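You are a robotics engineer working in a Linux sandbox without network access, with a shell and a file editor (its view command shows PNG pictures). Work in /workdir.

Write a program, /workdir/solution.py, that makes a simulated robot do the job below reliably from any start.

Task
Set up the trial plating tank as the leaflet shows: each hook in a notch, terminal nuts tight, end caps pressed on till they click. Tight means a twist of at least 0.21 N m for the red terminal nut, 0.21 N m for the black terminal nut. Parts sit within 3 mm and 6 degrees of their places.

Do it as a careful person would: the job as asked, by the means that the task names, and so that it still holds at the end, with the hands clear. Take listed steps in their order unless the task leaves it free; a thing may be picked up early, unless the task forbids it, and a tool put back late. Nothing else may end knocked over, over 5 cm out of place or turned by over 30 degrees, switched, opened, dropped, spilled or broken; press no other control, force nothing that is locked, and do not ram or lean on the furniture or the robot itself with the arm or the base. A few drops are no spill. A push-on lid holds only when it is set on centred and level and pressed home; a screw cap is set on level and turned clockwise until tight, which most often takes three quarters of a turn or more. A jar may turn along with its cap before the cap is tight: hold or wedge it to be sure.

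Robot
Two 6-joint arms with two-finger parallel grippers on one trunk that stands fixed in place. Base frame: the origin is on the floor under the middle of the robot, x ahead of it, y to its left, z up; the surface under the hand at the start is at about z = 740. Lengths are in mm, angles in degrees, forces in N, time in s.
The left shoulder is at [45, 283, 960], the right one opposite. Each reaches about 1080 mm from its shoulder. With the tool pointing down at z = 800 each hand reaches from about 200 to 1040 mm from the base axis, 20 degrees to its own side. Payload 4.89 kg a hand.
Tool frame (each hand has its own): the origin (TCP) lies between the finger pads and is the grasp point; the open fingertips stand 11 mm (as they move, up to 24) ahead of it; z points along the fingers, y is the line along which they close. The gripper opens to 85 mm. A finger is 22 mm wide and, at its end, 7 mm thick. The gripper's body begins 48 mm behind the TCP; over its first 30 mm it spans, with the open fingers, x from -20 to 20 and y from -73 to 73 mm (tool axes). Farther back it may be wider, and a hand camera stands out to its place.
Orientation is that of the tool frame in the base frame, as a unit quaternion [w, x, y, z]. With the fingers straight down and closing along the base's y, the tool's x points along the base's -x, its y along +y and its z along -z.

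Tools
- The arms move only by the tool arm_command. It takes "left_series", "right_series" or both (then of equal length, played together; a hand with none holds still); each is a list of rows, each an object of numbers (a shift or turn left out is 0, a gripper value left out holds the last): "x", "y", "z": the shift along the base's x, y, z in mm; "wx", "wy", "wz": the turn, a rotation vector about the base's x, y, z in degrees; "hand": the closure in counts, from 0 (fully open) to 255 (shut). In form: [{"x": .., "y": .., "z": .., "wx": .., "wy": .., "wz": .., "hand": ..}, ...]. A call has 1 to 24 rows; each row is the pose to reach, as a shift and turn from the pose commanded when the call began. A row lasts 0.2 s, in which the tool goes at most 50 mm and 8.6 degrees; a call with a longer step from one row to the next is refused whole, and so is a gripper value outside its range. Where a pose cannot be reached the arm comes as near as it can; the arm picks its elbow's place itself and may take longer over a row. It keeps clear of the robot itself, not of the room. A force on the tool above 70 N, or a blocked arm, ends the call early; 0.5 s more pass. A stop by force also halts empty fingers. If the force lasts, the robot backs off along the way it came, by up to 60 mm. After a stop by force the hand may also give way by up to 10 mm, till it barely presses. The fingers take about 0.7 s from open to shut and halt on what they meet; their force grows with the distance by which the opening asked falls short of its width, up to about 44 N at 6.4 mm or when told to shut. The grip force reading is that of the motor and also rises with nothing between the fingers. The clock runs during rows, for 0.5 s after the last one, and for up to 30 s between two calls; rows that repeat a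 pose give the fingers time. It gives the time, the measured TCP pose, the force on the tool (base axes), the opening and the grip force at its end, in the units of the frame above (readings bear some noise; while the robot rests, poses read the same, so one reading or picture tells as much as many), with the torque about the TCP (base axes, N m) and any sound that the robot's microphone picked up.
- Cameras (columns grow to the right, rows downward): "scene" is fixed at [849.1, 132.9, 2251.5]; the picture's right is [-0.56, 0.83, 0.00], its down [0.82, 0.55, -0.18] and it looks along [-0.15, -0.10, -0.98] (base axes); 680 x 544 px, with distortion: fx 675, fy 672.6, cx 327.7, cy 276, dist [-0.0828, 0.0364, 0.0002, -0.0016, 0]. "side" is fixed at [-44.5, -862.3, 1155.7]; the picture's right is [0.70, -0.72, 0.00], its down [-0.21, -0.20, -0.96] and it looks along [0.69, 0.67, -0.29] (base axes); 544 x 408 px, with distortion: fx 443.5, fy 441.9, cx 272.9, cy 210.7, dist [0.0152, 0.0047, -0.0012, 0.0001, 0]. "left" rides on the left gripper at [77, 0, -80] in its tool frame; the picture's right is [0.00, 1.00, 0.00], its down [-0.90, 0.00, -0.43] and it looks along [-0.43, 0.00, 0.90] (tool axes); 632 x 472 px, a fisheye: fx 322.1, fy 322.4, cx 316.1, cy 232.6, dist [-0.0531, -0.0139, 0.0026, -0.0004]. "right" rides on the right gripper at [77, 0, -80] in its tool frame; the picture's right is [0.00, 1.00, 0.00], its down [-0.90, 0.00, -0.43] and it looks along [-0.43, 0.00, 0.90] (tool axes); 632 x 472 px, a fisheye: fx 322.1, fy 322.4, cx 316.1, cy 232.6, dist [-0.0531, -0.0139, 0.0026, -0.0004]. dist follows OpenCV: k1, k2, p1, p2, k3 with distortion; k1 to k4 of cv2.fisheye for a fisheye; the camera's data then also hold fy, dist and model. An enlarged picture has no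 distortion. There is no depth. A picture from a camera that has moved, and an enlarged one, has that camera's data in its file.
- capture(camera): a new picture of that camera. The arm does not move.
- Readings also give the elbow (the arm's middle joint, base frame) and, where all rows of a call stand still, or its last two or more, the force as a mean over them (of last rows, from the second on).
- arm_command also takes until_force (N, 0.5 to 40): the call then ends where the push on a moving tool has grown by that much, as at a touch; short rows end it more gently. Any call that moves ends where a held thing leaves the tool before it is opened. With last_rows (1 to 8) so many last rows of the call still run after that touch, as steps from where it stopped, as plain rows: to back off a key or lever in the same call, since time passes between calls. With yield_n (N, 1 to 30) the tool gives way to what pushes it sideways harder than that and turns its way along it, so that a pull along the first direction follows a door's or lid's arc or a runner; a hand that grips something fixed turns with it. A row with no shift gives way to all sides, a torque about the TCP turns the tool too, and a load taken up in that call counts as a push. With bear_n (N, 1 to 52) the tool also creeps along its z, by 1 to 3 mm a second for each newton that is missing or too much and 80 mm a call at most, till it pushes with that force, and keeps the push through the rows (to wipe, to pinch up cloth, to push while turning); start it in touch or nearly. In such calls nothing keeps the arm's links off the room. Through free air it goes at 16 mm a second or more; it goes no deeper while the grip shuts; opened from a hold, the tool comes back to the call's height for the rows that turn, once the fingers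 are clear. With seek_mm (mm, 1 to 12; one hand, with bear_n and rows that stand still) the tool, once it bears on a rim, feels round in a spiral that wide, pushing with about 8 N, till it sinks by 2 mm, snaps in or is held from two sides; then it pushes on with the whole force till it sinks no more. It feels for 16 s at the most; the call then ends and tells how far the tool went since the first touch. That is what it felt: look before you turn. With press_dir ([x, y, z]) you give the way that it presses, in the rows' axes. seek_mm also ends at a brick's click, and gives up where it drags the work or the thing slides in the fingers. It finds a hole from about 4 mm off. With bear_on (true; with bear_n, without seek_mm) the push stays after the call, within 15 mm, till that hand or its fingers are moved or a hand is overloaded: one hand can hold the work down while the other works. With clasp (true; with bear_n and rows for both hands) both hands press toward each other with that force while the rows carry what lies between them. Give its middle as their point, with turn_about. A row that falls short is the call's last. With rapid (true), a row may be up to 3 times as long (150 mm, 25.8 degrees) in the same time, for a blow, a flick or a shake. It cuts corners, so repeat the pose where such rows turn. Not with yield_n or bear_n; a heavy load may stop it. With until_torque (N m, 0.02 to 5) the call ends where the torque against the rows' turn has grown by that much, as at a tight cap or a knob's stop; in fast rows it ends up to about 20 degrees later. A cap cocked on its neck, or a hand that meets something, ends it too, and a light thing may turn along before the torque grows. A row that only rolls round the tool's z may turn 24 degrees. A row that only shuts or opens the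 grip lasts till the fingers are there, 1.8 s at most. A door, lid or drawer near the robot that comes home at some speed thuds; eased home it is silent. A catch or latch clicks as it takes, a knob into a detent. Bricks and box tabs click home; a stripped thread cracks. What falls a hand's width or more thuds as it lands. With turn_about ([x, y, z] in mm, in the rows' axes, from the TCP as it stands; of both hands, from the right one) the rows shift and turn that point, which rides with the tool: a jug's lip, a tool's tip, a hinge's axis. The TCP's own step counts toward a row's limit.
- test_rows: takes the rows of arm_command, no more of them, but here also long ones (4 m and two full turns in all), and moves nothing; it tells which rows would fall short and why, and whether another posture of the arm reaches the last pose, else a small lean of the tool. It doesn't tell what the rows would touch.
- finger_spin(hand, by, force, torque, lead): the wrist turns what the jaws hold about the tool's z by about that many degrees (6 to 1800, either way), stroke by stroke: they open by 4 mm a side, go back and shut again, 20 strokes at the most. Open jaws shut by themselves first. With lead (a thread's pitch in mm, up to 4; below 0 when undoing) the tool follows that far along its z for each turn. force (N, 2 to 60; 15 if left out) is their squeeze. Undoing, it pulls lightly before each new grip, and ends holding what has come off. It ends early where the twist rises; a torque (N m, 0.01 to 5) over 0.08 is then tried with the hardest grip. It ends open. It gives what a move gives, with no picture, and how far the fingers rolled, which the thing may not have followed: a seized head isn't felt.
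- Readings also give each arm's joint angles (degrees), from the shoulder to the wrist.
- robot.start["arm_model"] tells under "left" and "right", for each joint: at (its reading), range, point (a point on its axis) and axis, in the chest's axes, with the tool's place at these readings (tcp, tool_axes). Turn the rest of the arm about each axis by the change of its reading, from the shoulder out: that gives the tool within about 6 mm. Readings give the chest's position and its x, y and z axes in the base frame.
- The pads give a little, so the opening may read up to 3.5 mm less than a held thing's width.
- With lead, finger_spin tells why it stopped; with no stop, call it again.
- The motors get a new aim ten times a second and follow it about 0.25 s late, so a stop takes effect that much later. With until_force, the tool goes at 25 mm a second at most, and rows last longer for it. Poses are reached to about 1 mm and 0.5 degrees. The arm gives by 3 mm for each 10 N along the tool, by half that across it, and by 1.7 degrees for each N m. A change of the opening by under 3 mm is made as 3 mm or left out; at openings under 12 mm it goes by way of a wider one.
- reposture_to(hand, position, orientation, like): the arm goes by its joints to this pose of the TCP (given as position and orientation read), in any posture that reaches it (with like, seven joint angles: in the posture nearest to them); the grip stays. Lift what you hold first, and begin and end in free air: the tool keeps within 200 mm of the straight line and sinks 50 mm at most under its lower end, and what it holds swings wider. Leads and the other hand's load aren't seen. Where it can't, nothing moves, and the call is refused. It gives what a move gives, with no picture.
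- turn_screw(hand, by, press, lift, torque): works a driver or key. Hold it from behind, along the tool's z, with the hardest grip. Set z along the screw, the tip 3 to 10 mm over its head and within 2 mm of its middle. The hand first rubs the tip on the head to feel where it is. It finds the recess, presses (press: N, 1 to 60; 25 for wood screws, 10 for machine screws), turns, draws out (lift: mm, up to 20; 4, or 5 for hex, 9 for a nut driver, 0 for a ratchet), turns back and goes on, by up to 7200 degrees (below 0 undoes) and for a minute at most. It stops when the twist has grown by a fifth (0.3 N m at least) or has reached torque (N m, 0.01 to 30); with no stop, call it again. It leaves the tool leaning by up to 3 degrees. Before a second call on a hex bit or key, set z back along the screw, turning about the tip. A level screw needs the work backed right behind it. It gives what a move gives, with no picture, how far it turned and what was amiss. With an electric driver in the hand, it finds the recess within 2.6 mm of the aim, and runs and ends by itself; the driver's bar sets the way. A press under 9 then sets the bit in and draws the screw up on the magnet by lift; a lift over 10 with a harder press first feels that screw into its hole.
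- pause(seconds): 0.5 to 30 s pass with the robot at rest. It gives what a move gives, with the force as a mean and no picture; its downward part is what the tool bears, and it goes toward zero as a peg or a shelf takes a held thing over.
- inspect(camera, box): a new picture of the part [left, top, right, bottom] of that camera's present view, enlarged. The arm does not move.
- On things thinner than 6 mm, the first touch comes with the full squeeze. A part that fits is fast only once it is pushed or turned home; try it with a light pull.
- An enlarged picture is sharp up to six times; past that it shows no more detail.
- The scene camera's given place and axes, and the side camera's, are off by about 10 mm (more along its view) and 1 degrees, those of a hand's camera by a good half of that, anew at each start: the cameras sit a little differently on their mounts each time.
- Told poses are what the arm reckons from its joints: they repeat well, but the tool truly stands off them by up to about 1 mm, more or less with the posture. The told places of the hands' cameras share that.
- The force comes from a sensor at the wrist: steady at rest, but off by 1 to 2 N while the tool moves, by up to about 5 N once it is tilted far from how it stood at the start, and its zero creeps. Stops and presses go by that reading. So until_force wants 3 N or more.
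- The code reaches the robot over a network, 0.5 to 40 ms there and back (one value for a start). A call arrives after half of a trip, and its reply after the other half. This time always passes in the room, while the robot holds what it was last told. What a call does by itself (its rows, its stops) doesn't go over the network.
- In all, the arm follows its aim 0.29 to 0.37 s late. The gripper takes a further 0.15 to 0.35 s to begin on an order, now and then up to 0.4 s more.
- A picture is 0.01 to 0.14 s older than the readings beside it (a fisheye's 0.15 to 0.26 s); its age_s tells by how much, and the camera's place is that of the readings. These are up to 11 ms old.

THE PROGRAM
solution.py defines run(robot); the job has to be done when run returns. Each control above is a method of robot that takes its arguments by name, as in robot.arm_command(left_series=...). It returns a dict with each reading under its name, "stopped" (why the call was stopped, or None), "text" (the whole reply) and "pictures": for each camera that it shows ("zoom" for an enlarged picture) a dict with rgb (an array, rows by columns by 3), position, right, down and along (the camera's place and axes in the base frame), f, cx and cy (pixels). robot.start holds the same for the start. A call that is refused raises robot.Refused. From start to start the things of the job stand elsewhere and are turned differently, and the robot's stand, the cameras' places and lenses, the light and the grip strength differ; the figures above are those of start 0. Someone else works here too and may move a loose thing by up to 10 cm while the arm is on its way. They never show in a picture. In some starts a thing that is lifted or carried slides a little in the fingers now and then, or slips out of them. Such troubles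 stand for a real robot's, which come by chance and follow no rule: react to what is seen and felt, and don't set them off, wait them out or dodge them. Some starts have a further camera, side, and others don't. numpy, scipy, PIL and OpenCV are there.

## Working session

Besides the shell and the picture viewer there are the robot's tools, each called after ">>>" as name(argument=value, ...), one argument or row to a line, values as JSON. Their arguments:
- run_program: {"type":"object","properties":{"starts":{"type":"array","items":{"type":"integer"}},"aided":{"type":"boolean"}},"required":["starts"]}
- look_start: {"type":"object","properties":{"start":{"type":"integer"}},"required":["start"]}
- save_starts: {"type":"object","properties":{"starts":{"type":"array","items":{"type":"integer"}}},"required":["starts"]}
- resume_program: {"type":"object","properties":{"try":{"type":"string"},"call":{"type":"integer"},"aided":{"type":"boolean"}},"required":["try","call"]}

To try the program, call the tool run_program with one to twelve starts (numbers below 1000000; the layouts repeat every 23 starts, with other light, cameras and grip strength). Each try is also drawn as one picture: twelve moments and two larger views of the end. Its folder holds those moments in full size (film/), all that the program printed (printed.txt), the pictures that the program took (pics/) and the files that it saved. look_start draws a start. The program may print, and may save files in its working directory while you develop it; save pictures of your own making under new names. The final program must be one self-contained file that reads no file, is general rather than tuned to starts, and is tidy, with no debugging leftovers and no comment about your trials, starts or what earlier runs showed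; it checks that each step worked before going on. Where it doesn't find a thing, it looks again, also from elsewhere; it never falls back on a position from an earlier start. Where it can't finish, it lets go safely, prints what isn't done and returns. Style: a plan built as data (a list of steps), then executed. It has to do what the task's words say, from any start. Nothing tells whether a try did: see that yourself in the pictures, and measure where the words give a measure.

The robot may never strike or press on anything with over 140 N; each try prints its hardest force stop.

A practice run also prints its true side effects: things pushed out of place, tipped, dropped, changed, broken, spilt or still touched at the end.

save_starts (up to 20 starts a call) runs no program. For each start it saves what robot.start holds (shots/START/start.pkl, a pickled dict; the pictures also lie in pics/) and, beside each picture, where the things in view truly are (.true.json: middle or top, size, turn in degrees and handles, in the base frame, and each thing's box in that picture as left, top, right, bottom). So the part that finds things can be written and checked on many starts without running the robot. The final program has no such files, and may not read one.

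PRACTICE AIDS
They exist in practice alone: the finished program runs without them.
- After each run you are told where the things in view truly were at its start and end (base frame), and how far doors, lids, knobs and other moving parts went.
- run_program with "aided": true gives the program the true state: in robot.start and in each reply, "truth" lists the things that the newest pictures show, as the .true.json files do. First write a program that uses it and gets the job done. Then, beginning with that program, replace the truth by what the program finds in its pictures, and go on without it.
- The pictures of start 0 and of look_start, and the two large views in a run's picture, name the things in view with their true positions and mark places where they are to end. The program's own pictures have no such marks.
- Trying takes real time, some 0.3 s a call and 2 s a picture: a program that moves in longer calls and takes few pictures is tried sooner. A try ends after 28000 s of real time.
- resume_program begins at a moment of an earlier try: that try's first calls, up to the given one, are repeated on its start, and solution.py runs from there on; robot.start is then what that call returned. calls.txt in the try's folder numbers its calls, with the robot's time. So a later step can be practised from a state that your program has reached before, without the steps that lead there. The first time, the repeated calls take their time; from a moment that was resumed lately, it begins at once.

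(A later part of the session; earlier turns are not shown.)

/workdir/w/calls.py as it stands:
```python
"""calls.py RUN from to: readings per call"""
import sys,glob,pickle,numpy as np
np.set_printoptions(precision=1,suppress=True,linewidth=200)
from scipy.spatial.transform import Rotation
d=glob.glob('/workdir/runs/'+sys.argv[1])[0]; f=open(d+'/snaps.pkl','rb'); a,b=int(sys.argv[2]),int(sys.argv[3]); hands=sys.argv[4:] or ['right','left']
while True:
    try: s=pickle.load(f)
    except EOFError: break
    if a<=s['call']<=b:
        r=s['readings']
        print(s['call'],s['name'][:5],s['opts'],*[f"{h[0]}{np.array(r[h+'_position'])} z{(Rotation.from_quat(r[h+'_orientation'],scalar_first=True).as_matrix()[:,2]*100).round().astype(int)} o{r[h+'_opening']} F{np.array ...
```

View /workdir/runs/027_start59/film.png

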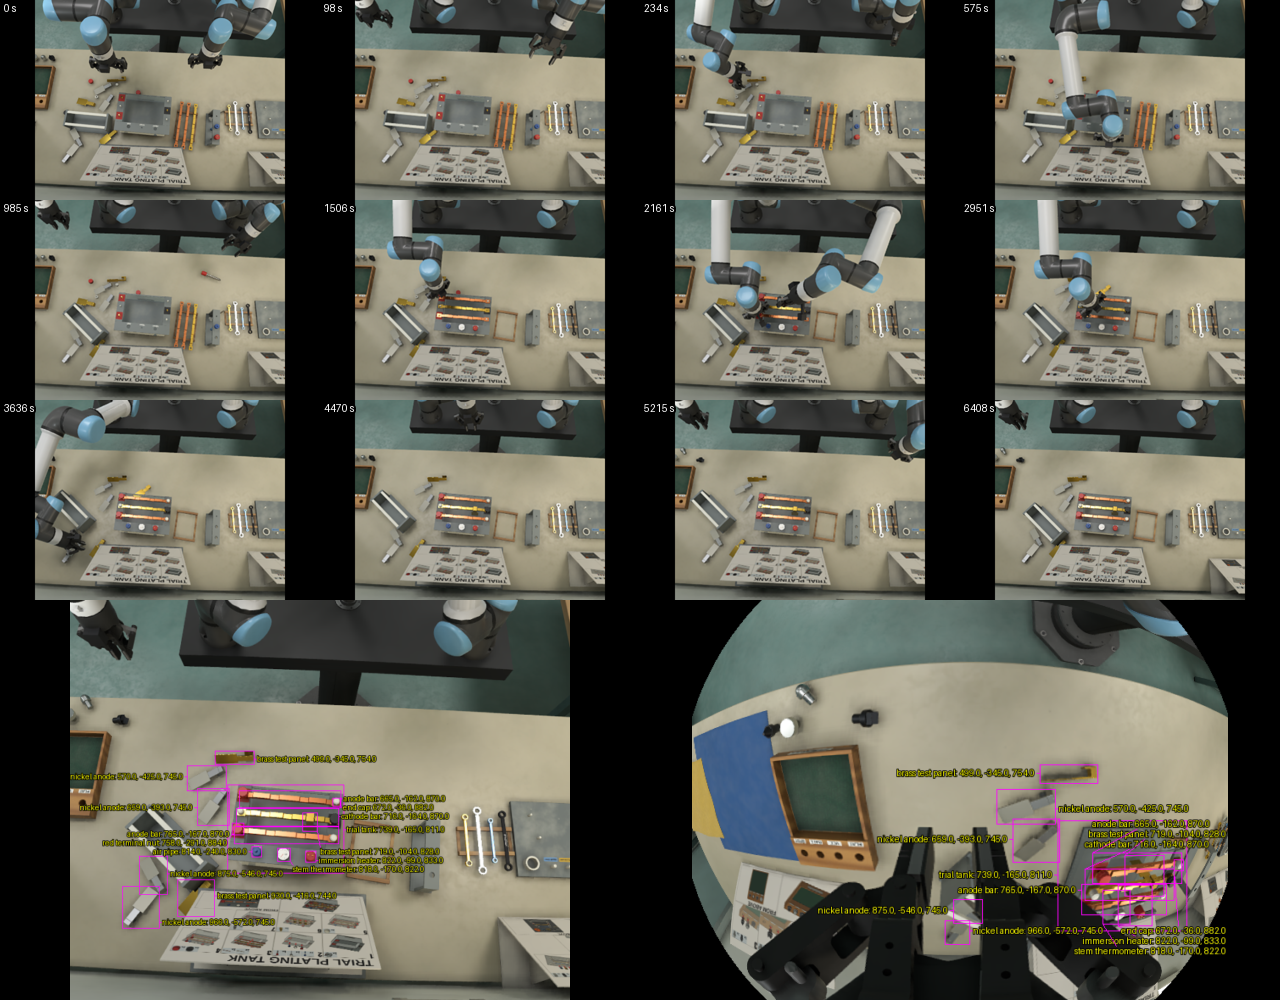

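```bash
cd /workdir; cat src/40_arm.py
```

```text
# ---------------------------------------------------------------------------------------------
# An arm: its build, its moves and its camera
# ---------------------------------------------------------------------------------------------

UPPER_ARM, FOREARM, WRIST_OFFSET, WRIST_LINK, TOOL_LENGTH = 425.0, 392.0, 133.3, 100.0, 242.0
DOWN = np.diag([-1.0, 1.0, -1.0])
MOUNT = pose(frame((-0.4305, 0, 0.9026), EY), (77, 0, -80))
WIDE_OPEN, STAND_OFF, LINKS = 85.0, 70.0, 14
COUNTS = ((0, 18.4, 45.2, 85.2), (255, 200, 120, 0))
BODY_BALLS = np.array(
    [(0, 0, z, 39) for z in range(-115, -300, -25)] + [(0, 0, -TOOL_LENGTH, 50)]
    + [(x, y, -62, 14) for x in (-3, 3) for y in (-12, 0, 12)] + [(0, y, -84, 24) for y in (-22, 0, 22)]
    + [(-41, y, z, 16) for y in (-7, 7) for z in (-92, -108)] + [(82, 0, -98, 22), (62, 0, -104, 15), (45, 0, -108, 15)],
    float)


@cache
def gripper_balls(opening, fine=False):
    """Balls (x, y, z, radius in the tool frame) that fill the fingers, their links and the body."""
    h, tip = opening / 2, finger_reach(opening)
    elbow = [np.interp(opening, (0, 18, 45, 85), v) for v in ((55, 58, 61, 63), (-64, -68, -75, -88))]
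    links = [np.linspace(a, b, n) for a, b, n in (((h + 7.5, tip - 45), (12.5, -77), 5), (elbow, (35, -92), 3),
                                                  ((h + 7.5, tip - 45), (h + 27, tip - 50), 3),
                                                  ((h + 27, tip - 50), elbow, 5))]
    if fine:
        half = [(x, h + 3.5, tip - z, 3.5) for x in np.linspace(-7.5, 7.5, 4) for z in np.linspace(3.5, 35, 7)]
        half += [(x, h + y, tip - 1, 1) for x in np.linspace(-8, 8, 5) for y in (1, 6)]
        half += [(x, h + 9.5, tip - z, 4.3) for x in (-3, 3) for z in np.linspace(10, 42, 6)]
        half += [(x, y, z, 8.5) for x in (-13, 0, 13) for y, z in np.vstack(links)]
    else:
        half = [(x, h + 5, tip - z, 9) for x in (-5, 5) for z in (6, 18, 30)]
        half += [(0, y, z, 20) for y, z in (links[0][1], links[3][0], links[3][-1])]
    return np.vstack([half, np.array(half) * (1, -1, 1, 1), BODY_BALLS + (0, 0, 0, 3 * fine)])


class Arm:
    """rig holds the robot, the latest readings, the world and both arms. held is the part in the
    fingers, grip its pose in the tool frame and width its size between the pads; the grip is firm
    if it is known well enough to seat the part. claims are tool poses that the other arm keeps off."""

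    def __init__(self, rig, name):
        self.rig, self.name, self.side = rig, name, 1 if name == "right" else -1
        start = rig.robot.start
        self.base = np.add(start["chest position"], start["arm_model"][name]["point"][0])
        self.limits = np.delete(np.array(start["arm_model"][name]["range"]), 2, 0).T + [[6], [-6]]
        self.limits[1, 0], self.limits[0, 2], self.limits[:, 4] = 60, 14, (22, 158)
        self.lens = {key: value for key, value in start["pictures"][name].items() if key != "rgb"}
        self.mount, self.zeros = MOUNT, np.zeros(6)
        self.held, self.grip, self.width, self.firm, self.claims = None, None, 0.0, False, []
        self.home = pose(DOWN, (400, -560 * self.side, 1130))

    @property
    def other(self):
        return next(arm for arm in self.rig.arms if arm is not self)

    def reading(self, key):
        return np.array(self.rig.readings[f"{self.name}_{key}"], float)

    @property
    def opening(self):
        return float(self.reading("opening"))

    @property
    def holds(self):
        """Is there anything between the shut fingers?"""
        self.rig.rest()
        return self.opening > min(self.width / 3, 2)

    @property
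    def hand(self):
        return Thing("fingers", finger_shape(round(self.opening)), self.pose)

    @property
    def load(self):
        """The held part, at the pose that it has now."""
        return Thing(self.held.kind, self.held.shape, self.pose @ self.grip)

    @property
    def pose(self):
        R = Rotation.from_quat(self.reading("orientation"), scalar_first=True).as_matrix()
        return self.corrected(pose(R, self.reading("position")))

    def corrected(self, told):
        """Where the tool stands when the arm reckons it at this pose, given the errors of the joints' zeros."""
        return self.frames(self.solve(told) + self.zeros)[0]

    # --- kinematics, elbow up

    def solve(self, T):
        z = T[..., :3, 2]
        wrist = T[..., :3, 3] - TOOL_LENGTH * z - self.base
        swing = np.degrees(np.arctan2(wrist[..., 1], wrist[..., 0])
                           - self.side * np.arcsin(np.minimum(WRIST_OFFSET / norm(wrist[..., :2]), 1)))
        out, across = bearing(swing), bearing(swing + 90)
        link = unit(cross(z, across))
        r, h = ((wrist - WRIST_LINK * link) * out).sum(-1), wrist[..., 2] - WRIST_LINK * link[..., 2]
        elbow = np.arccos(np.clip((r * r + h * h - UPPER_ARM ** 2 - FOREARM ** 2) / (2 * UPPER_ARM * FOREARM), -1, 1))
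        lift = np.arctan2(r, h) - np.arctan2(FOREARM * np.sin(elbow), UPPER_ARM + FOREARM * np.cos(elbow))
        pitch = np.degrees(lift + elbow - np.arctan2((link * out).sum(-1), link[..., 2])) + 90
        roll = np.degrees(np.arctan2((link * T[..., :3, 1]).sum(-1), -(link * T[..., :3, 0]).sum(-1)))
        return np.stack([self.side * swing, np.degrees(lift), np.degrees(elbow), (pitch + 76) % 360 - 76,
                         angle_between(z, self.side * across), self.side * roll], -1)

    def joints(self, T):
        """Joint angles for tool poses; NaN where they are out of reach."""
        q = self.solve(T)
        return np.where(((q > self.limits[0]) & (q < self.limits[1])).all(-1, keepdims=True), q, np.nan)

    def reaches(self, T):
        return np.isfinite(self.joints(T)[..., 0])

    def frames(self, q):
        """Tool poses for joint angles, and balls (centres, radii) that fill the arm's links."""
        out, inward = bearing(self.side * q[..., 0]), self.side * bearing(self.side * q[..., 0] + 90)

        def leaning(degrees):
            return out * np.sin(np.radians(degrees))[..., None] + EZ * np.cos(np.radians(degrees))[..., None]

        elbow = self.base + UPPER_ARM * leaning(q[..., 1])
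        knuckle = elbow + FOREARM * leaning(q[..., 1] + q[..., 2])
        pitch = q[..., 1] + q[..., 2] - q[..., 3] + 90
        link, joint = leaning(pitch), knuckle + WRIST_OFFSET * inward
        lean, roll = np.radians(q[..., 4:5]), np.radians(self.side * q[..., 5:])
        z = inward * np.cos(lean) + leaning(pitch + 90) * np.sin(lean)
        x = -link * np.cos(roll) - cross(z, link) * np.sin(roll)
        balls = [(elbow + (knuckle - elbow) * s, 72 - 16 * s) for s in np.linspace(0, 1, 8)]
        balls += [(elbow + 138 * inward, 70), (knuckle - 25 * inward, 54), (knuckle + 60 * inward, 46), (joint, 50),
                  (joint - 30 * link, 46), (joint + 50 * link, 44)]
        centres, radii = zip(*balls)
        return pose(frame(z, x), joint + WRIST_LINK * link + TOOL_LENGTH * z), np.stack(centres, -2), np.array(radii)

    def balls(self, q, opening=None, load=True):
        """Coarse balls over the whole arm and what it holds."""
        T, links, radii = self.frames(q)
        local = gripper_balls(round(self.opening) if opening is None else opening)
        if self.held and load:
            skin = apply(self.grip, self.held.shape.sparse_skin)
            local = np.vstack([local, np.c_[skin, np.full(len(skin), 3.0)]])
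        return np.concatenate([links, apply(T, local[:, :3])], -2), np.r_[radii, local[:, 3]]

    @property
    def angles(self):
        return self.solve(self.pose)

    def clearance(self, q, mind_other=True, opening=None, skip=None, links_only=False):
        """How far the arm stays off everything at these joint angles; negative if out of reach.
        With things to skip, what it holds is left out too."""
        result, valid = np.full(len(q), -99.0), np.isfinite(q[:, 0])
        if valid.any():
            centres, radii = self.frames(q[valid])[1:] if links_only else self.balls(q[valid], opening, skip is None)
            gap = np.minimum(self.rig.world.clearance(centres, radii, skip or ()), (centres[:, 9:, 0] - radii[9:] - 90).min(1))
            if mind_other:
                gap = np.minimum(gap, self.off_other(centres, radii))
            result[valid] = gap
        return result

    def off_other(self, centres, radii):
        """How far sets of balls stay off the other arm."""
        others, sizes = self.other.balls(self.other.solve(np.array([self.other.pose, *self.other.claims])))
        apart = np.min([(cdist(centres.reshape(-1, 3), one) - sizes).min(1) for one in others], 0)
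        return (apart.reshape(len(centres), -1) - radii).min(1)

    # --- moves

    def command(self, rows, **options):
        reply = self.rig.call("arm_command", **{f"{self.name}_series": rows}, **options)
        return reply["stopped"]

    def follow(self, poses, **options):
        """Go through the poses, a row each. Tells why the arm stopped early, if it did."""
        for first in range(0, len(poses), 24):
            here = self.pose
            rows = [dict(zip(("x", "y", "z", "wx", "wy", "wz"),
                             np.r_[T[:3, 3] - here[:3, 3], rotvec(T[:3, :3] @ here[:3, :3].T)].tolist()))
                    for T in poses[first:first + 24]]
            stopped = self.command(rows, **options)
            if stopped:
                return stopped
        return None

    def miss(self, T):
        return differ(T, self.pose)

    def glide(self, poses):
        stopped = self.follow(poses)
        if stopped or max(self.miss(poses[-1])) > 6:
            raise Setback(f"the {self.name} arm did not get there ({stopped})")

    def line(self, T, step=30.0):
        self.glide(between(self.pose, T, step, 7))

    def feel(self, poses, force):
        """Go slowly through the poses until the tool meets something. Gives what is left of the way."""
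        stopped = self.follow(poses, until_force=force)
        if stopped and "was asked" not in stopped:
            raise Setback(f"the {self.name} arm was {stopped}")
        return self.miss(poses[-1])[0]

    def creep(self, T, force, step=5.0):
        return self.feel(between(self.pose, T, step, 2), force)

    def relax(self):
        """Give way till the tool no longer pushes."""
        self.command([{}] * 6, yield_n=3)

    def back_off(self):
        self.creep(self.pose @ shift(z=-STAND_OFF), 12)

    def settle(self, T, within=0.3):
        """Take out what is left of the way to T."""
        for _ in range(3):
            distance, angle = self.miss(T)
            if distance < within and angle < within / 2:
                return
            self.line(T)

    def sweep(self, a, b, step=15.0):
        """Joint angles from a to b, so close that no part of the tool goes much over step at a time."""
        q = np.linspace(a, b, 12)
        T = self.frames(q)[0]
        turns = norm(rotvec(T[1:, :3, :3] @ np.swapaxes(T[:-1, :3, :3], 1, 2)))
        count = np.maximum(norm(np.diff(T[:, :3, 3], axis=0)), 5.5 * turns).max() * 11 / step
        return np.linspace(a, b, int(count) + 2)[1:]

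    def round_tank(self, T):
        """The tool, turned as at T, at places that put the held part round the tank and over its height."""
        if not self.held:
            return []
        places = apply(self.rig.world.tank.pose, [(x, y, 0) for x in (-190, 0, 190) for y in (-180, -20, 140) if x or y != -20])
        part = Thing(self.held.kind, self.held.shape, T @ self.grip)
        places[:, 2] = part.middle[2] + max(0, self.rig.world.top + POST_TOP + 45 - part.skin[:, 2].min())
        return moved(T, places - part.middle)

    def roadmap(self, goal, ends, margin):
        """Free joint angles, the two ends first, and the cost of going from each to each. A held
        part had better stay over the open bench."""
        random, spots = self.rig.random, [pose(DOWN, (x, y * self.side, 1130)) for x in (400, 550) for y in (-500, -250, 0)]
        for T in (self.pose, goal):
            spots += [moved(T, (-back, 0, up)) for up in (0, 40, 100, 200) for back in (0, 100) if up or back]
            spots += [moved(T, (-200, 0, 300)), T @ shift(z=-50), T @ shift(z=-130), *self.round_tank(T)]
            spots += list(moved(T, random.normal((0, 0, 30), 35, (30 * (margin < 6), 3))))
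        nodes = np.vstack([self.joints(np.array(spots)), ends.mean(0) + random.normal(0, 30, (40, 6)),
                           *(end + random.normal(0, 12, (10, 6)) for end in ends)])
        nodes = nodes[((nodes > self.limits[0]) & (nodes < self.limits[1])).all(1)]
        nodes = np.vstack([ends, nodes[self.clearance(nodes) > margin]])
        cost = cdist(*[nodes * (1, 1, 1, 0.6, 0.6, 0.4)] * 2) + 3
        if self.held:
            middles = self.frames(np.linspace(nodes[:, None], nodes, 8))[0] @ self.grip @ shift(*self.held.shape.middle)
            cost *= 1 + 5 * self.rig.world.perilous(middles[..., :3, 3]).mean(0)
        return nodes, cost

    def route(self, goal):
        """Joint angles to pass on a free way to the goal: the shortest path through a lazily tested roadmap."""
        ends = np.array([self.angles, self.joints(goal)])
        if not np.isfinite(ends).all():
            raise Setback(f"the {self.name} arm cannot reach that")
        for margin in np.minimum((20, 8, 5, 3), self.clearance(ends).min()) - 1.5:
            (nodes, cost), free = self.roadmap(goal, ends, margin), set()
            for _ in range(200):
                length, before = dijkstra(cost, indices=0, return_predecessors=True)
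                if not np.isfinite(length[1]):
                    break
                path = [1]
                while path[0]:
                    path.insert(0, before[path[0]])
                for a, b in zip(path, path[1:]):
                    if (a, b) not in free and self.clearance(self.sweep(nodes[a], nodes[b])).min() < margin:
                        cost[a, b] = cost[b, a] = np.inf
                        break
                    free.add((a, b))
                else:
                    return nodes[path]
        raise Setback(f"no free way for the {self.name} arm")

    def travel(self, goal):
        """Go to a pose round whatever is in the way; the other arm makes room if its hand is empty."""
        if not self.other.held and self.crowds(goal):
            self.other.park()
        self.go_by(self.route(goal))

    def go_by(self, path):
        legs = [self.sweep(a, b, 32 if self.held else 42) for a, b in zip(path, path[1:])]
        self.glide(self.frames(np.vstack([np.vstack([leg, leg[-1:]]) for leg in legs])[:-1])[0])

    def crowds(self, goal):
        return self.reaches(goal) and self.off_other(*self.balls(self.sweep(self.angles, self.joints(goal), 60))).min() < 120

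    @property
    def parked(self):
        return max(self.miss(self.home)) < 10

    def park(self):
        """Get out of the way, if there is a free way to do so."""
        if not self.parked:
            with suppress(Setback):
                self.go_by(self.route(self.home))

    def spread(self, opening):
        self.command([{"hand": float(np.round(np.interp(opening, *COUNTS)))}])

    # --- pictures

    def picture(self, points=None, margin=10.0, window=(150, 130, 482, 136)):
        """An enlarged picture round the points, or else of a wide window that leaves the fingers out."""
        if points is not None:
            p = apply(inverse(self.pose @ self.mount), points)
            off_axis = np.arctan2(norm(p[:, :2]), p[:, 2])[:, None]
            bent = off_axis * np.polyval([*self.lens["dist"][::-1], 1], off_axis ** 2)
            pixels = unit(p[:, :2]) * bent * self.lens["f"] + (self.lens["cx"], self.lens["cy"])
            middle, half = (pixels.max(0) + pixels.min(0)) / 2, np.maximum(np.ptp(pixels, axis=0) / 2 + margin, 50)
            half = np.minimum(half, 190)
            middle = np.clip(middle, half, np.array([631, 471]) - half)
            window = [*(middle - half), *(middle + half)]
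        self.rig.rest()
        picture = self.rig.robot.inspect(camera=self.name, box=[int(v) for v in window])["pictures"]["zoom"]
        axes = frame(picture["along"], picture["right"])
        view = View(picture, self.name, pose(axes @ MOUNT[:3, :3].T, self.reading("position")))
        view.blinds = [self.hand, self.other.hand]
        self.place(view)
        return view

    def place(self, view):
        view.blinds[0].pose = self.corrected(view.told)
        view.pose = view.blinds[0].pose @ self.mount

    def aimed(self, eyes, targets, headings, above=8.0):
        """Tool poses with the camera at the eyes and the targets that far above its axis; the
        tops of the pictures lie away from the headings."""
        down = bearing(headings) + 0.5 * EZ
        along = unit(targets - eyes)
        camera = pose(frame(along, cross(down, along)), eyes) @ turn(EX, -above)
        return camera @ inverse(self.mount)


class Rig:
    def __init__(self, robot):
        self.robot, self.readings, self.rested, self.heard = robot, robot.start, True, ""
        self.world, self.random = World(), np.random.default_rng(0)
        self.arms = [Arm(self, name) for name in HANDS]

    def call(self, name, **arguments):
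        try:
            self.readings = getattr(self.robot, name)(**arguments)
        except self.robot.Refused as refusal:
            raise Setback(f"{name} was refused: {refusal}") from None
        self.rested, self.heard = name == "pause", self.heard + str(self.readings.get("heard") or "")
        return self.readings

    def rest(self):
        """Let the arms come to a standstill, so that a picture and its readings agree."""
        if not self.rested:
            self.call("pause", seconds=0.5)
```

```bash
cd /workdir; awk '$1>=640 && $1<=900' runs/027_start59/trace.txt | cut -c1-250 | head -40; python3 w/calls.py 027_start59 470 530 right | cut -c1-220
```

```text
 642 c438 > comb [560.16, -481.95, 753.96] 85 arr
 667 c456 > comb [886.74, -257.14, 753.96] 85 arr
 700 c475  = find [<panel [865, -367, 763] z[-0.63, 0.74, 0.23] s0.55> <panel [842, -399, 762] z[-0.76, -0.65, 0.03] s0.51>]
 700 c475  > confirm <panel [842, -399, 762] z[-0.76, -0.65, 0.03] s0.51> False
 723 c490  = confirm False
 723 c490 missing {'panel': 1}
 723 c490 STEP -2 parts that lie too near the tank moved into the open while it is empty
 723 c490 > slide slide rack r c13.8 w10 tip[-113, 0, 100] rel0 tilt0 at[783, -532, 740] narrow parts that lie too near the tank moved into the open while it is empty
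 739 c492  STOPPED arm_command stopped in row 4 (right hand): the held thing left the tool; the commanded pose is now the measured one
 739 c492 ! slide the right arm did not get there (stopped in row 4 (right hand): the held thing left the tool; the commanded pose is now the measured one)
 739 c492 > slide slide rack r c13.8 w10 tip[-113, 0, 100] rel0 tilt0 at[783, -532, 740] narrow parts that lie too near the tank moved into the open while it is empty
 761 c499  shut 0.00
 766 c501  > relocate <rack [787, -472, 797] z[0.01, 0.0, 1.0] s0.65>
 784 c516   = find [<rack [803, -487, 797] z[0.0, 0.0, 1.0] s0.62>]
 784 c516 ! slide the fingers did not get hold of the rack
 784 c516 > pick pick panel r c9.1 w30 tip[1, 4, 2] rel84 tilt8 at[836, -333, 773] parts that lie too near the tank moved into the open while it is empty
 805 c521  sight False 0.00 [0.0, 0.0, 0.0] n1
 805 c521  > confirm <panel [865, -367, 763] z[-0.63, 0.74, 0.23] s0.55>
 831 c536   > comb [865.02, -367.0, 753.96] 110 None n5
 857 c554    = find [<panel [929, -417, 744] z[-0.8, 0.55, 0.23] s0.61>]
 857 c554  = confirm False
 857 c554  > relocate <rack [803, -487, 797] z[0.0, 0.0, 1.0] s0.65>
 881 c569 STEP -1 whatever was slid aside back in its place
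 881 c569 STEP 0 heater in its hole
 881 c569 > pick pick heater l c1.2 w26 tip[0, -2, 11] rel15 tilt15 at[855, 224, 850] heater in its hole
 895 c574  sight True 0.74 [0.4, 0.2, -0.1] n2
470 pause {'seconds': 0.5} r[808.3  21.5 940.7] z[ 38 -76 -53] o85.0 F[ 2.5 -1.8  0. ] q[  35   73    0   16   76  147 -152]  
472 arm_c {} r[ 864.1 -585.6 1131.8] z[ -9 -73 -68] o85.0 F[ 2.2 -0.8 -0.2] q[ -9  50   0  30  83 137 -15]  
473 arm_c {} r[ 904.6 -347.6  960.3] z[ -1  46 -89] o85.0 F[-0.9  0.6  0.1] q[-12  55   0  38  86  63 137]  
474 pause {'seconds': 0.5} r[ 904.6 -347.6  960.5] z[ -1  46 -89] o85.0 F[-0.6  0.7  0.1] q[-12  55   0  38  86  63 137]  
476 arm_c {} r[ 850.8 -474.4  865.3] z[-15  60 -78] o85.0 F[-2.2  2.   0.3] q[-23  60   0  42  76  60 130]  
477 pause {'seconds': 0.5} r[ 850.7 -473.5  865.3] z[-15  60 -78] o85.0 F[-2.6  2.2 -0.2] q[-23  60   0  42  76  60 130]  
479 arm_c {} r[ 851.3 -405.3  890.9] z[-15   4 -99] o85.0 F[-0.2  0.4  0.4] q[ -9  52   0  49  92  89 129]  
480 pause {'seconds': 0.5} r[ 851.3 -405.3  890.9] z[-15   4 -99] o85.0 F[-0.3  0.4  0.5] q[ -9  52   0  49  92  89 129]  
482 arm_c {} r[ 839.4 -409.6  891.5] z[ 10   7 -99] o85.0 F[-0.2  0.9  0.2] q[-11  42   0  72 118  85 -13]  
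483 pause {'seconds': 0.5} r[ 839.5 -409.7  891.3] z[ 10   7 -99] o85.0 F[0.4 0.6 0.2] q[-11  42   0  72 118  85 -13]  
485 arm_c {} r[ 690.4 -357.6  925.7] z[ 60 -19 -78] o85.0 F[ 1.6  0.  -0.5] q[ -3  21   0 120 179  99  -6]  
486 pause {'seconds': 0.5} r[ 690.8 -357.6  925.5] z[ 60 -19 -78] o85.0 F[ 1.3  0.2 -0.3] q[ -3  21   0 120 179  99  -6]  
488 arm_c {} r[ 758.1 -415.9  859.6] z[ 68  22 -70] o85.0 F[0.  0.7 0.1] q[-20  35   0 115 189  64 -88]  
489 pause {'seconds': 0.5} r[ 758.2 -416.1  859.7] z[ 68  22 -70] o85.0 F[0.3 0.9 0.4] q[-20  35   0 115 189  64 -88]  
491 arm_c {} r[ 758.8 -415.7  859.4] z[ 68  21 -70] o20.7 F[ 0.1  1.3 -0.6] q[-20  36   0 115 189  65 -88]  
492 arm_c {} r[ 789.8 -413.8  861.4] z[ 55  19 -81] o17.9 F[-1.6  1.8 -1.6] q[-17  35   0 105 170  70 -68] stopped in row 4 (right hand): the held thing left the tool; 
493 arm_c {} r[ 789.  -413.9  862.8] z[ 55  19 -81] o20.7 F[-0.9  0.3  0.1] q[-17  35   0 105 170  70 -68]  
494 arm_c {} r[ 793.3 -359.1  935.1] z[   0    0 -100] o20.7 F[1.1 0.7 0. ] q[ -6  36   0  72 108  90  -3]  
495 arm_c {} r[ 793.1 -358.1  934.4] z[   0    0 -100] o20.7 F[ 0.6 -0.1 -0.2] q[ -6  36   0  72 108  90  -3]  
496 arm_c {} r[ 793.2 -358.9  935.1] z[   0    0 -100] o20.7 F[ 0.5  0.6 -0.1] q[ -6  36   0  72 108  90  -3]  
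497 arm_c {} r[ 793.3 -358.1  935.2] z[   0    0 -100] o20.7 F[ 0.7  0.4 -0.5] q[ -6  36   0  72 108  90  -3]  
498 arm_c {'until_force': 8} r[ 793.3 -358.8  865. ] z[   0    0 -100] o20.7 F[ 0.3  0.1 -0.3] q[ -6  40   0  76 117  90  -2]  
499 arm_c {} r[ 793.4 -358.8  865. ] z[   0    0 -100] o0.0 F[ 0.6 -0.1 -0.2] q[ -6  40   0  76 117  90  -2]  
500 arm_c {} r[ 793.4 -358.8  865. ] z[   0    0 -100] o19.9 F[ 0.3 -0.1 -0.2] q[ -6  40   0  76 117  90  -2]  
501 arm_c {'until_force': 15} r[ 793.  -358.9  934.4] z[  -1    0 -100] o19.9 F[0.6 0.3 0.1] q[ -6  37   0  72 108  90  -3]  
502 arm_c {} r[ 740.  -319.6 1035.2] z[  3 -52 -85] o19.9 F[ 2.3 -1.  -1.5] q[  8  30   0  72  99 121  22]  
503 pause {'seconds': 0.5} r[ 739.9 -319.5 1035.6] z[  3 -52 -85] o19.9 F[ 2.4 -1.  -1.1] q[  8  30   0  72  99 121  22]  
505 arm_c {} r[ 774.9 -508.2 1080.8] z[ -7  20 -98] o19.9 F[-0.3  0.5  0.3] q[-21  35   0  52  79  81  19]  
506 pause {'seconds': 0.5} r[ 775.  -508.  1080.8] z[ -7  20 -98] o19.9 F[-0.2  0.7  0.3] q[-21  35   0  52  79  81  19]  
508 arm_c {} r[ 716.3 -667.8  993.5] z[ 15  77 -62] o19.9 F[-2.1  2.3  0.1] q[-45  41   0  61  67  49   0]  
509 pause {'seconds': 0.5} r[ 716.4 -667.8  993.3] z[ 15  77 -62] o19.9 F[-1.4  2.5 -0.1] q[-45  41   0  61  67  49   0]  
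511 arm_c {} r[ 563.2 -567.9  947.9] z[ 73  46 -51] o19.9 F[-0.9  1.  -0.4] q[-57   8   0 135 145  31  18]  
512 pause {'seconds': 0.5} r[ 563.6 -567.9  947.7] z[ 73  46 -51] o19.9 F[-0.2  1.1 -0.4] q[-57   8   0 135 144  31  17]  
514 arm_c {} r[ 855.6 -467.  1074.8] z[-11   0 -99] o19.9 F[-0.3 -0.4 -0.3] q[-13  52   0  22  68  91 167]  
515 pause {'seconds': 0.5} r[ 855.7 -467.5 1074.7] z[-11   0 -99] o19.9 F[ 0.2 -0.4 -0.5] q[-13  52   0  22  68  91 167]  
517 arm_c {} r[ 855.7 -467.5 1074.7] z[-11   0 -99] o44.1 F[ 0.2 -0.4 -0.4] q[-13  52   0  22  68  91 167]  
518 arm_c {} r[ 862.1 -390.2  965.7] z[ -6   8 -99] o44.1 F[-0.4  0.8  0.2] q[ -9  48   0  47  90  86 -12]  
519 arm_c {} r[ 838.9 -342.2  863.6] z[ -4  13 -99] o44.1 F[0.7 0.1 0.9] q[  -6   47    0   64  108   83 -116]  
520 pause {'seconds': 0.5} r[ 838.9 -342.2  863.1] z[ -4  13 -99] o44.1 F[ 0.1 -0.5  0.1] q[  -6   47    0   64  108   83 -116]  
522 arm_c {} r[ 871.6 -343.8  891.9] z[  3 -23 -97] o44.1 F[ 0.   0.1 -0.4] q[  0  50   0  56 108 103   5]  
523 pause {'seconds': 0.5} r[ 871.8 -343.9  891.5] z[  3 -22 -97] o44.1 F[ 1.  -0.3 -0.3] q[  0  50   0  55 108 103   5]  
525 arm_c {} r[ 891.7 -329.3  984.1] z[ -7 -10 -99] o44.1 F[0.  0.2 0.3] q[ -1  57   0  28  81  96 133]  
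526 pause {'seconds': 0.5} r[ 891.6 -329.2  984. ] z[ -7 -10 -99] o44.1 F[ 0.1  0.1 -0.1] q[ -1  57   0  28  81  96 133]  
528 arm_c {} r[ 884.5 -458.2  970. ] z[ -1  46 -89] o44.1 F[-0.9  1.7 -0.3] q[-19  53   0  39  82  64 128]  
529 pause {'seconds': 0.5} r[ 884.6 -458.3  970. ] z[ -1  46 -89] o44.1 F[-1.3  1.4 -0.5] q[-19  53   0  39  82  64 128]  
```

```bash
cd /workdir; awk '$1>=2540' runs/027_start59/trace.txt | cut -c1-170 | grep -v "note" | head -75
```

```text
2543 c1168  shut 0.00
2547 c1170 ! hand_over the fingers did not get hold of the cap
2548 c1171 > put_down rest cap r c13.7 w18 tip[-1, 0, 10] rel178 tilt2 at[471, 0, 759] back end cap
2561 c1176  unshifted True 0.42 17.20 n66
2566 c1178  touch 4 4.86
2571 c1180  > confirm <cap [471, 0, 749] z[-0.0, 0.0, -1.0] s0.59>
2581 c1189  = confirm True
2581 c1189 > relocate <tank [740, -165, 811] z[-0.0, 0.0, 1.0] s0.66>
2598 c1204 > relocate <rack [803, -487, 797] z[0.0, 0.0, 1.0] s0.65>
2616 c1219 > confirm <panel [664, -520, 744] z[0.22, 0.95, 0.23] s0.60> False
2627 c1228 = confirm True
2627 c1228 > confirm <anode [571, -425, 745] z[-0.45, 0.87, 0.22] s0.66> False
2637 c1237 = confirm True
2637 c1237 > confirm <anode [967, -572, 744] z[0.85, -0.48, 0.22] s0.61> False
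2649 c1246 = confirm True
2649 c1246 > confirm <anode [659, -393, 745] z[-0.81, 0.55, 0.22] s0.71> False
2661 c1255 = confirm True
2661 c1255 > confirm <anode [875, -545, 747] z[0.79, 0.6, 0.13] s0.68> False
2675 c1264 = confirm True
2675 c1264 > confirm <panel [929, -417, 744] z[-0.8, 0.55, 0.23] s0.61> False
2688 c1273 = confirm True
2688 c1273 > confirm <cap [471, 0, 748] z[-0.0, 0.01, -1.0] s0.63> False
2701 c1282 = confirm True
2701 c1282 > comb [771.85, -41.73, 872.39] 110
2724 c1300 > pick pick cap l c6.9 w18 tip[0, 0, 9] rel180 tilt0 at[471, 1, 757] back end cap
2741 c1306  sight True 0.61 [0.3, 0.1, -0.0] n67
2754 c1314  unshifted True 0.57 17.60 n68
2754 c1314 > hand_over pass cap r c5.2 w18 tip[0, 0, 10] rel0 tilt96 at[411, -142, 1021] back end cap
2766 c1321  gauge 2 0.63 0.63 [1.2, -0.3, 1.3, -0.3, 0.6, -0.0] n69
2780 c1329 > seat seat cap r c0.5 w18 tip[0, 0, 10] rel0 tilt0 at[772, -42, 872] drop3.5 back end cap
2800 c1337  align 0.58 [0.2, 0.6] [[0.3, 1.1]]
2800 c1337  gauge 2 0.52 0.53 [0.6, 0.0, -1.4, 0.2, -0.1, 0.0] n70
2800 c1337  align 0.74 [0.3, 0.6] [[0.0, -0.0]]
2800 c1337  shows_seated True 0.70 [-0.2, -0.1, -0.0, -0.1, 0.1, -179.8] n71
2806 c1341  lower 3.89 [0.9, 0.9, 0.9]
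2821 c1346  HEARD snap
2821 c1346  touch 28 16.03
2823 c1348 STEP 12 panel at -60 mm
2823 c1348 > pick pick panel r c4.2 w20 tip[0, 0, 6] rel45 tilt31 at[673, -481, 775] panel at -60 mm
2835 c1353  sight True 0.63 [-0.0, 0.4, 0.5] n72
2843 c1358  shut 0.00
2848 c1360  > relocate <rack [803, -487, 797] z[-0.0, 0.0, 1.0] s0.65>
2869 c1375  > confirm <panel [663, -524, 764] z[0.22, 0.95, 0.24] s0.57>
2881 c1384  = confirm True
2881 c1384 ! pick the fingers did not get hold of the panel
2881 c1384 > pick pick panel r c5.8 w20 tip[0, -9, 1] rel60 tilt17 at[674, -476, 755] panel at -60 mm
2888 c1388  sight True 0.71 [-0.8, -0.3, -1.2] n73
2901 c1396  unshifted True 0.59 19.90 n74
2901 c1396 > put_down rest panel r c4.6 w20 tip[0, -8, 1] rel60 tilt17 at[455, 41, 756] panel at -60 mm
2906 c1397  STOPPED arm_command stopped in row 19 (right hand): the held thing left the tool; the commanded pose is now the measured one
2906 c1397  HEARD thud
2906 c1397 ! put_down the right arm did not get there (stopped in row 19 (right hand): the held thing left the tool; the commanded pose is now the measured one)
2907 c1398 LOAD right 0.00 20.00 <panel [524, -101, 848] z[-0.18, 0.96, 0.22] s0.00>
2912 c1400 > search panel [524.17, -100.71, 847.73]
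2912 c1400  > comb [524.17, -100.71, 753.96] 140
2959 c1439  > comb [737.09, -165.02, 761.64] 125 arr n7
3132 c1583  > comb [759.9, -169.14, 753.96] 85 arr
3172 c1601  > comb [959.44, -421.65, 753.96] 85 arr
3208 c1621  > comb [780.22, -48.73, 753.96] 85 arr
3237 c1640  > comb [618.32, -181.84, 753.96] 85 arr
3267 c1659  > comb [807.35, -542.13, 753.96] 85 arr
3292 c1677  > comb [685.82, 71.95, 753.96] 85 arr
3317 c1695  > comb [504.83, -343.87, 753.96] 85 arr
3348 c1714  > comb [897.5, 20.84, 753.96] 85 arr
3379 c1734  > comb [981.66, -622.51, 753.96] 85 arr
3403 c1752  > comb [779.13, -255.88, 753.96] 85 arr
3430 c1770  > comb [734.24, 389.61, 753.96] 85 arr
3459 c1789  > comb [922.35, -439.51, 753.96] 85 arr
3494 c1809  > comb [665.24, -407.65, 753.96] 85 arr
3526 c1828  > comb [912.45, -714.39, 753.96] 85 arr
3548 c1846 > slide slide rack r c13.4 w10 tip[-113, 0, 100] rel0 tilt0 at[731, -570, 740] narrow panel at -60 mm
3594 c1858  > relocate <rack [731, -570, 797] z[-0.0, 0.0, 1.0] s0.65>
3613 c1873  > confirm <panel [933, -420, 762] z[-0.81, 0.55, 0.22] s0.66>
3640 c1889   > comb [932.93, -420.17, 753.96] 110 None n5
3662 c1907  = confirm False
```

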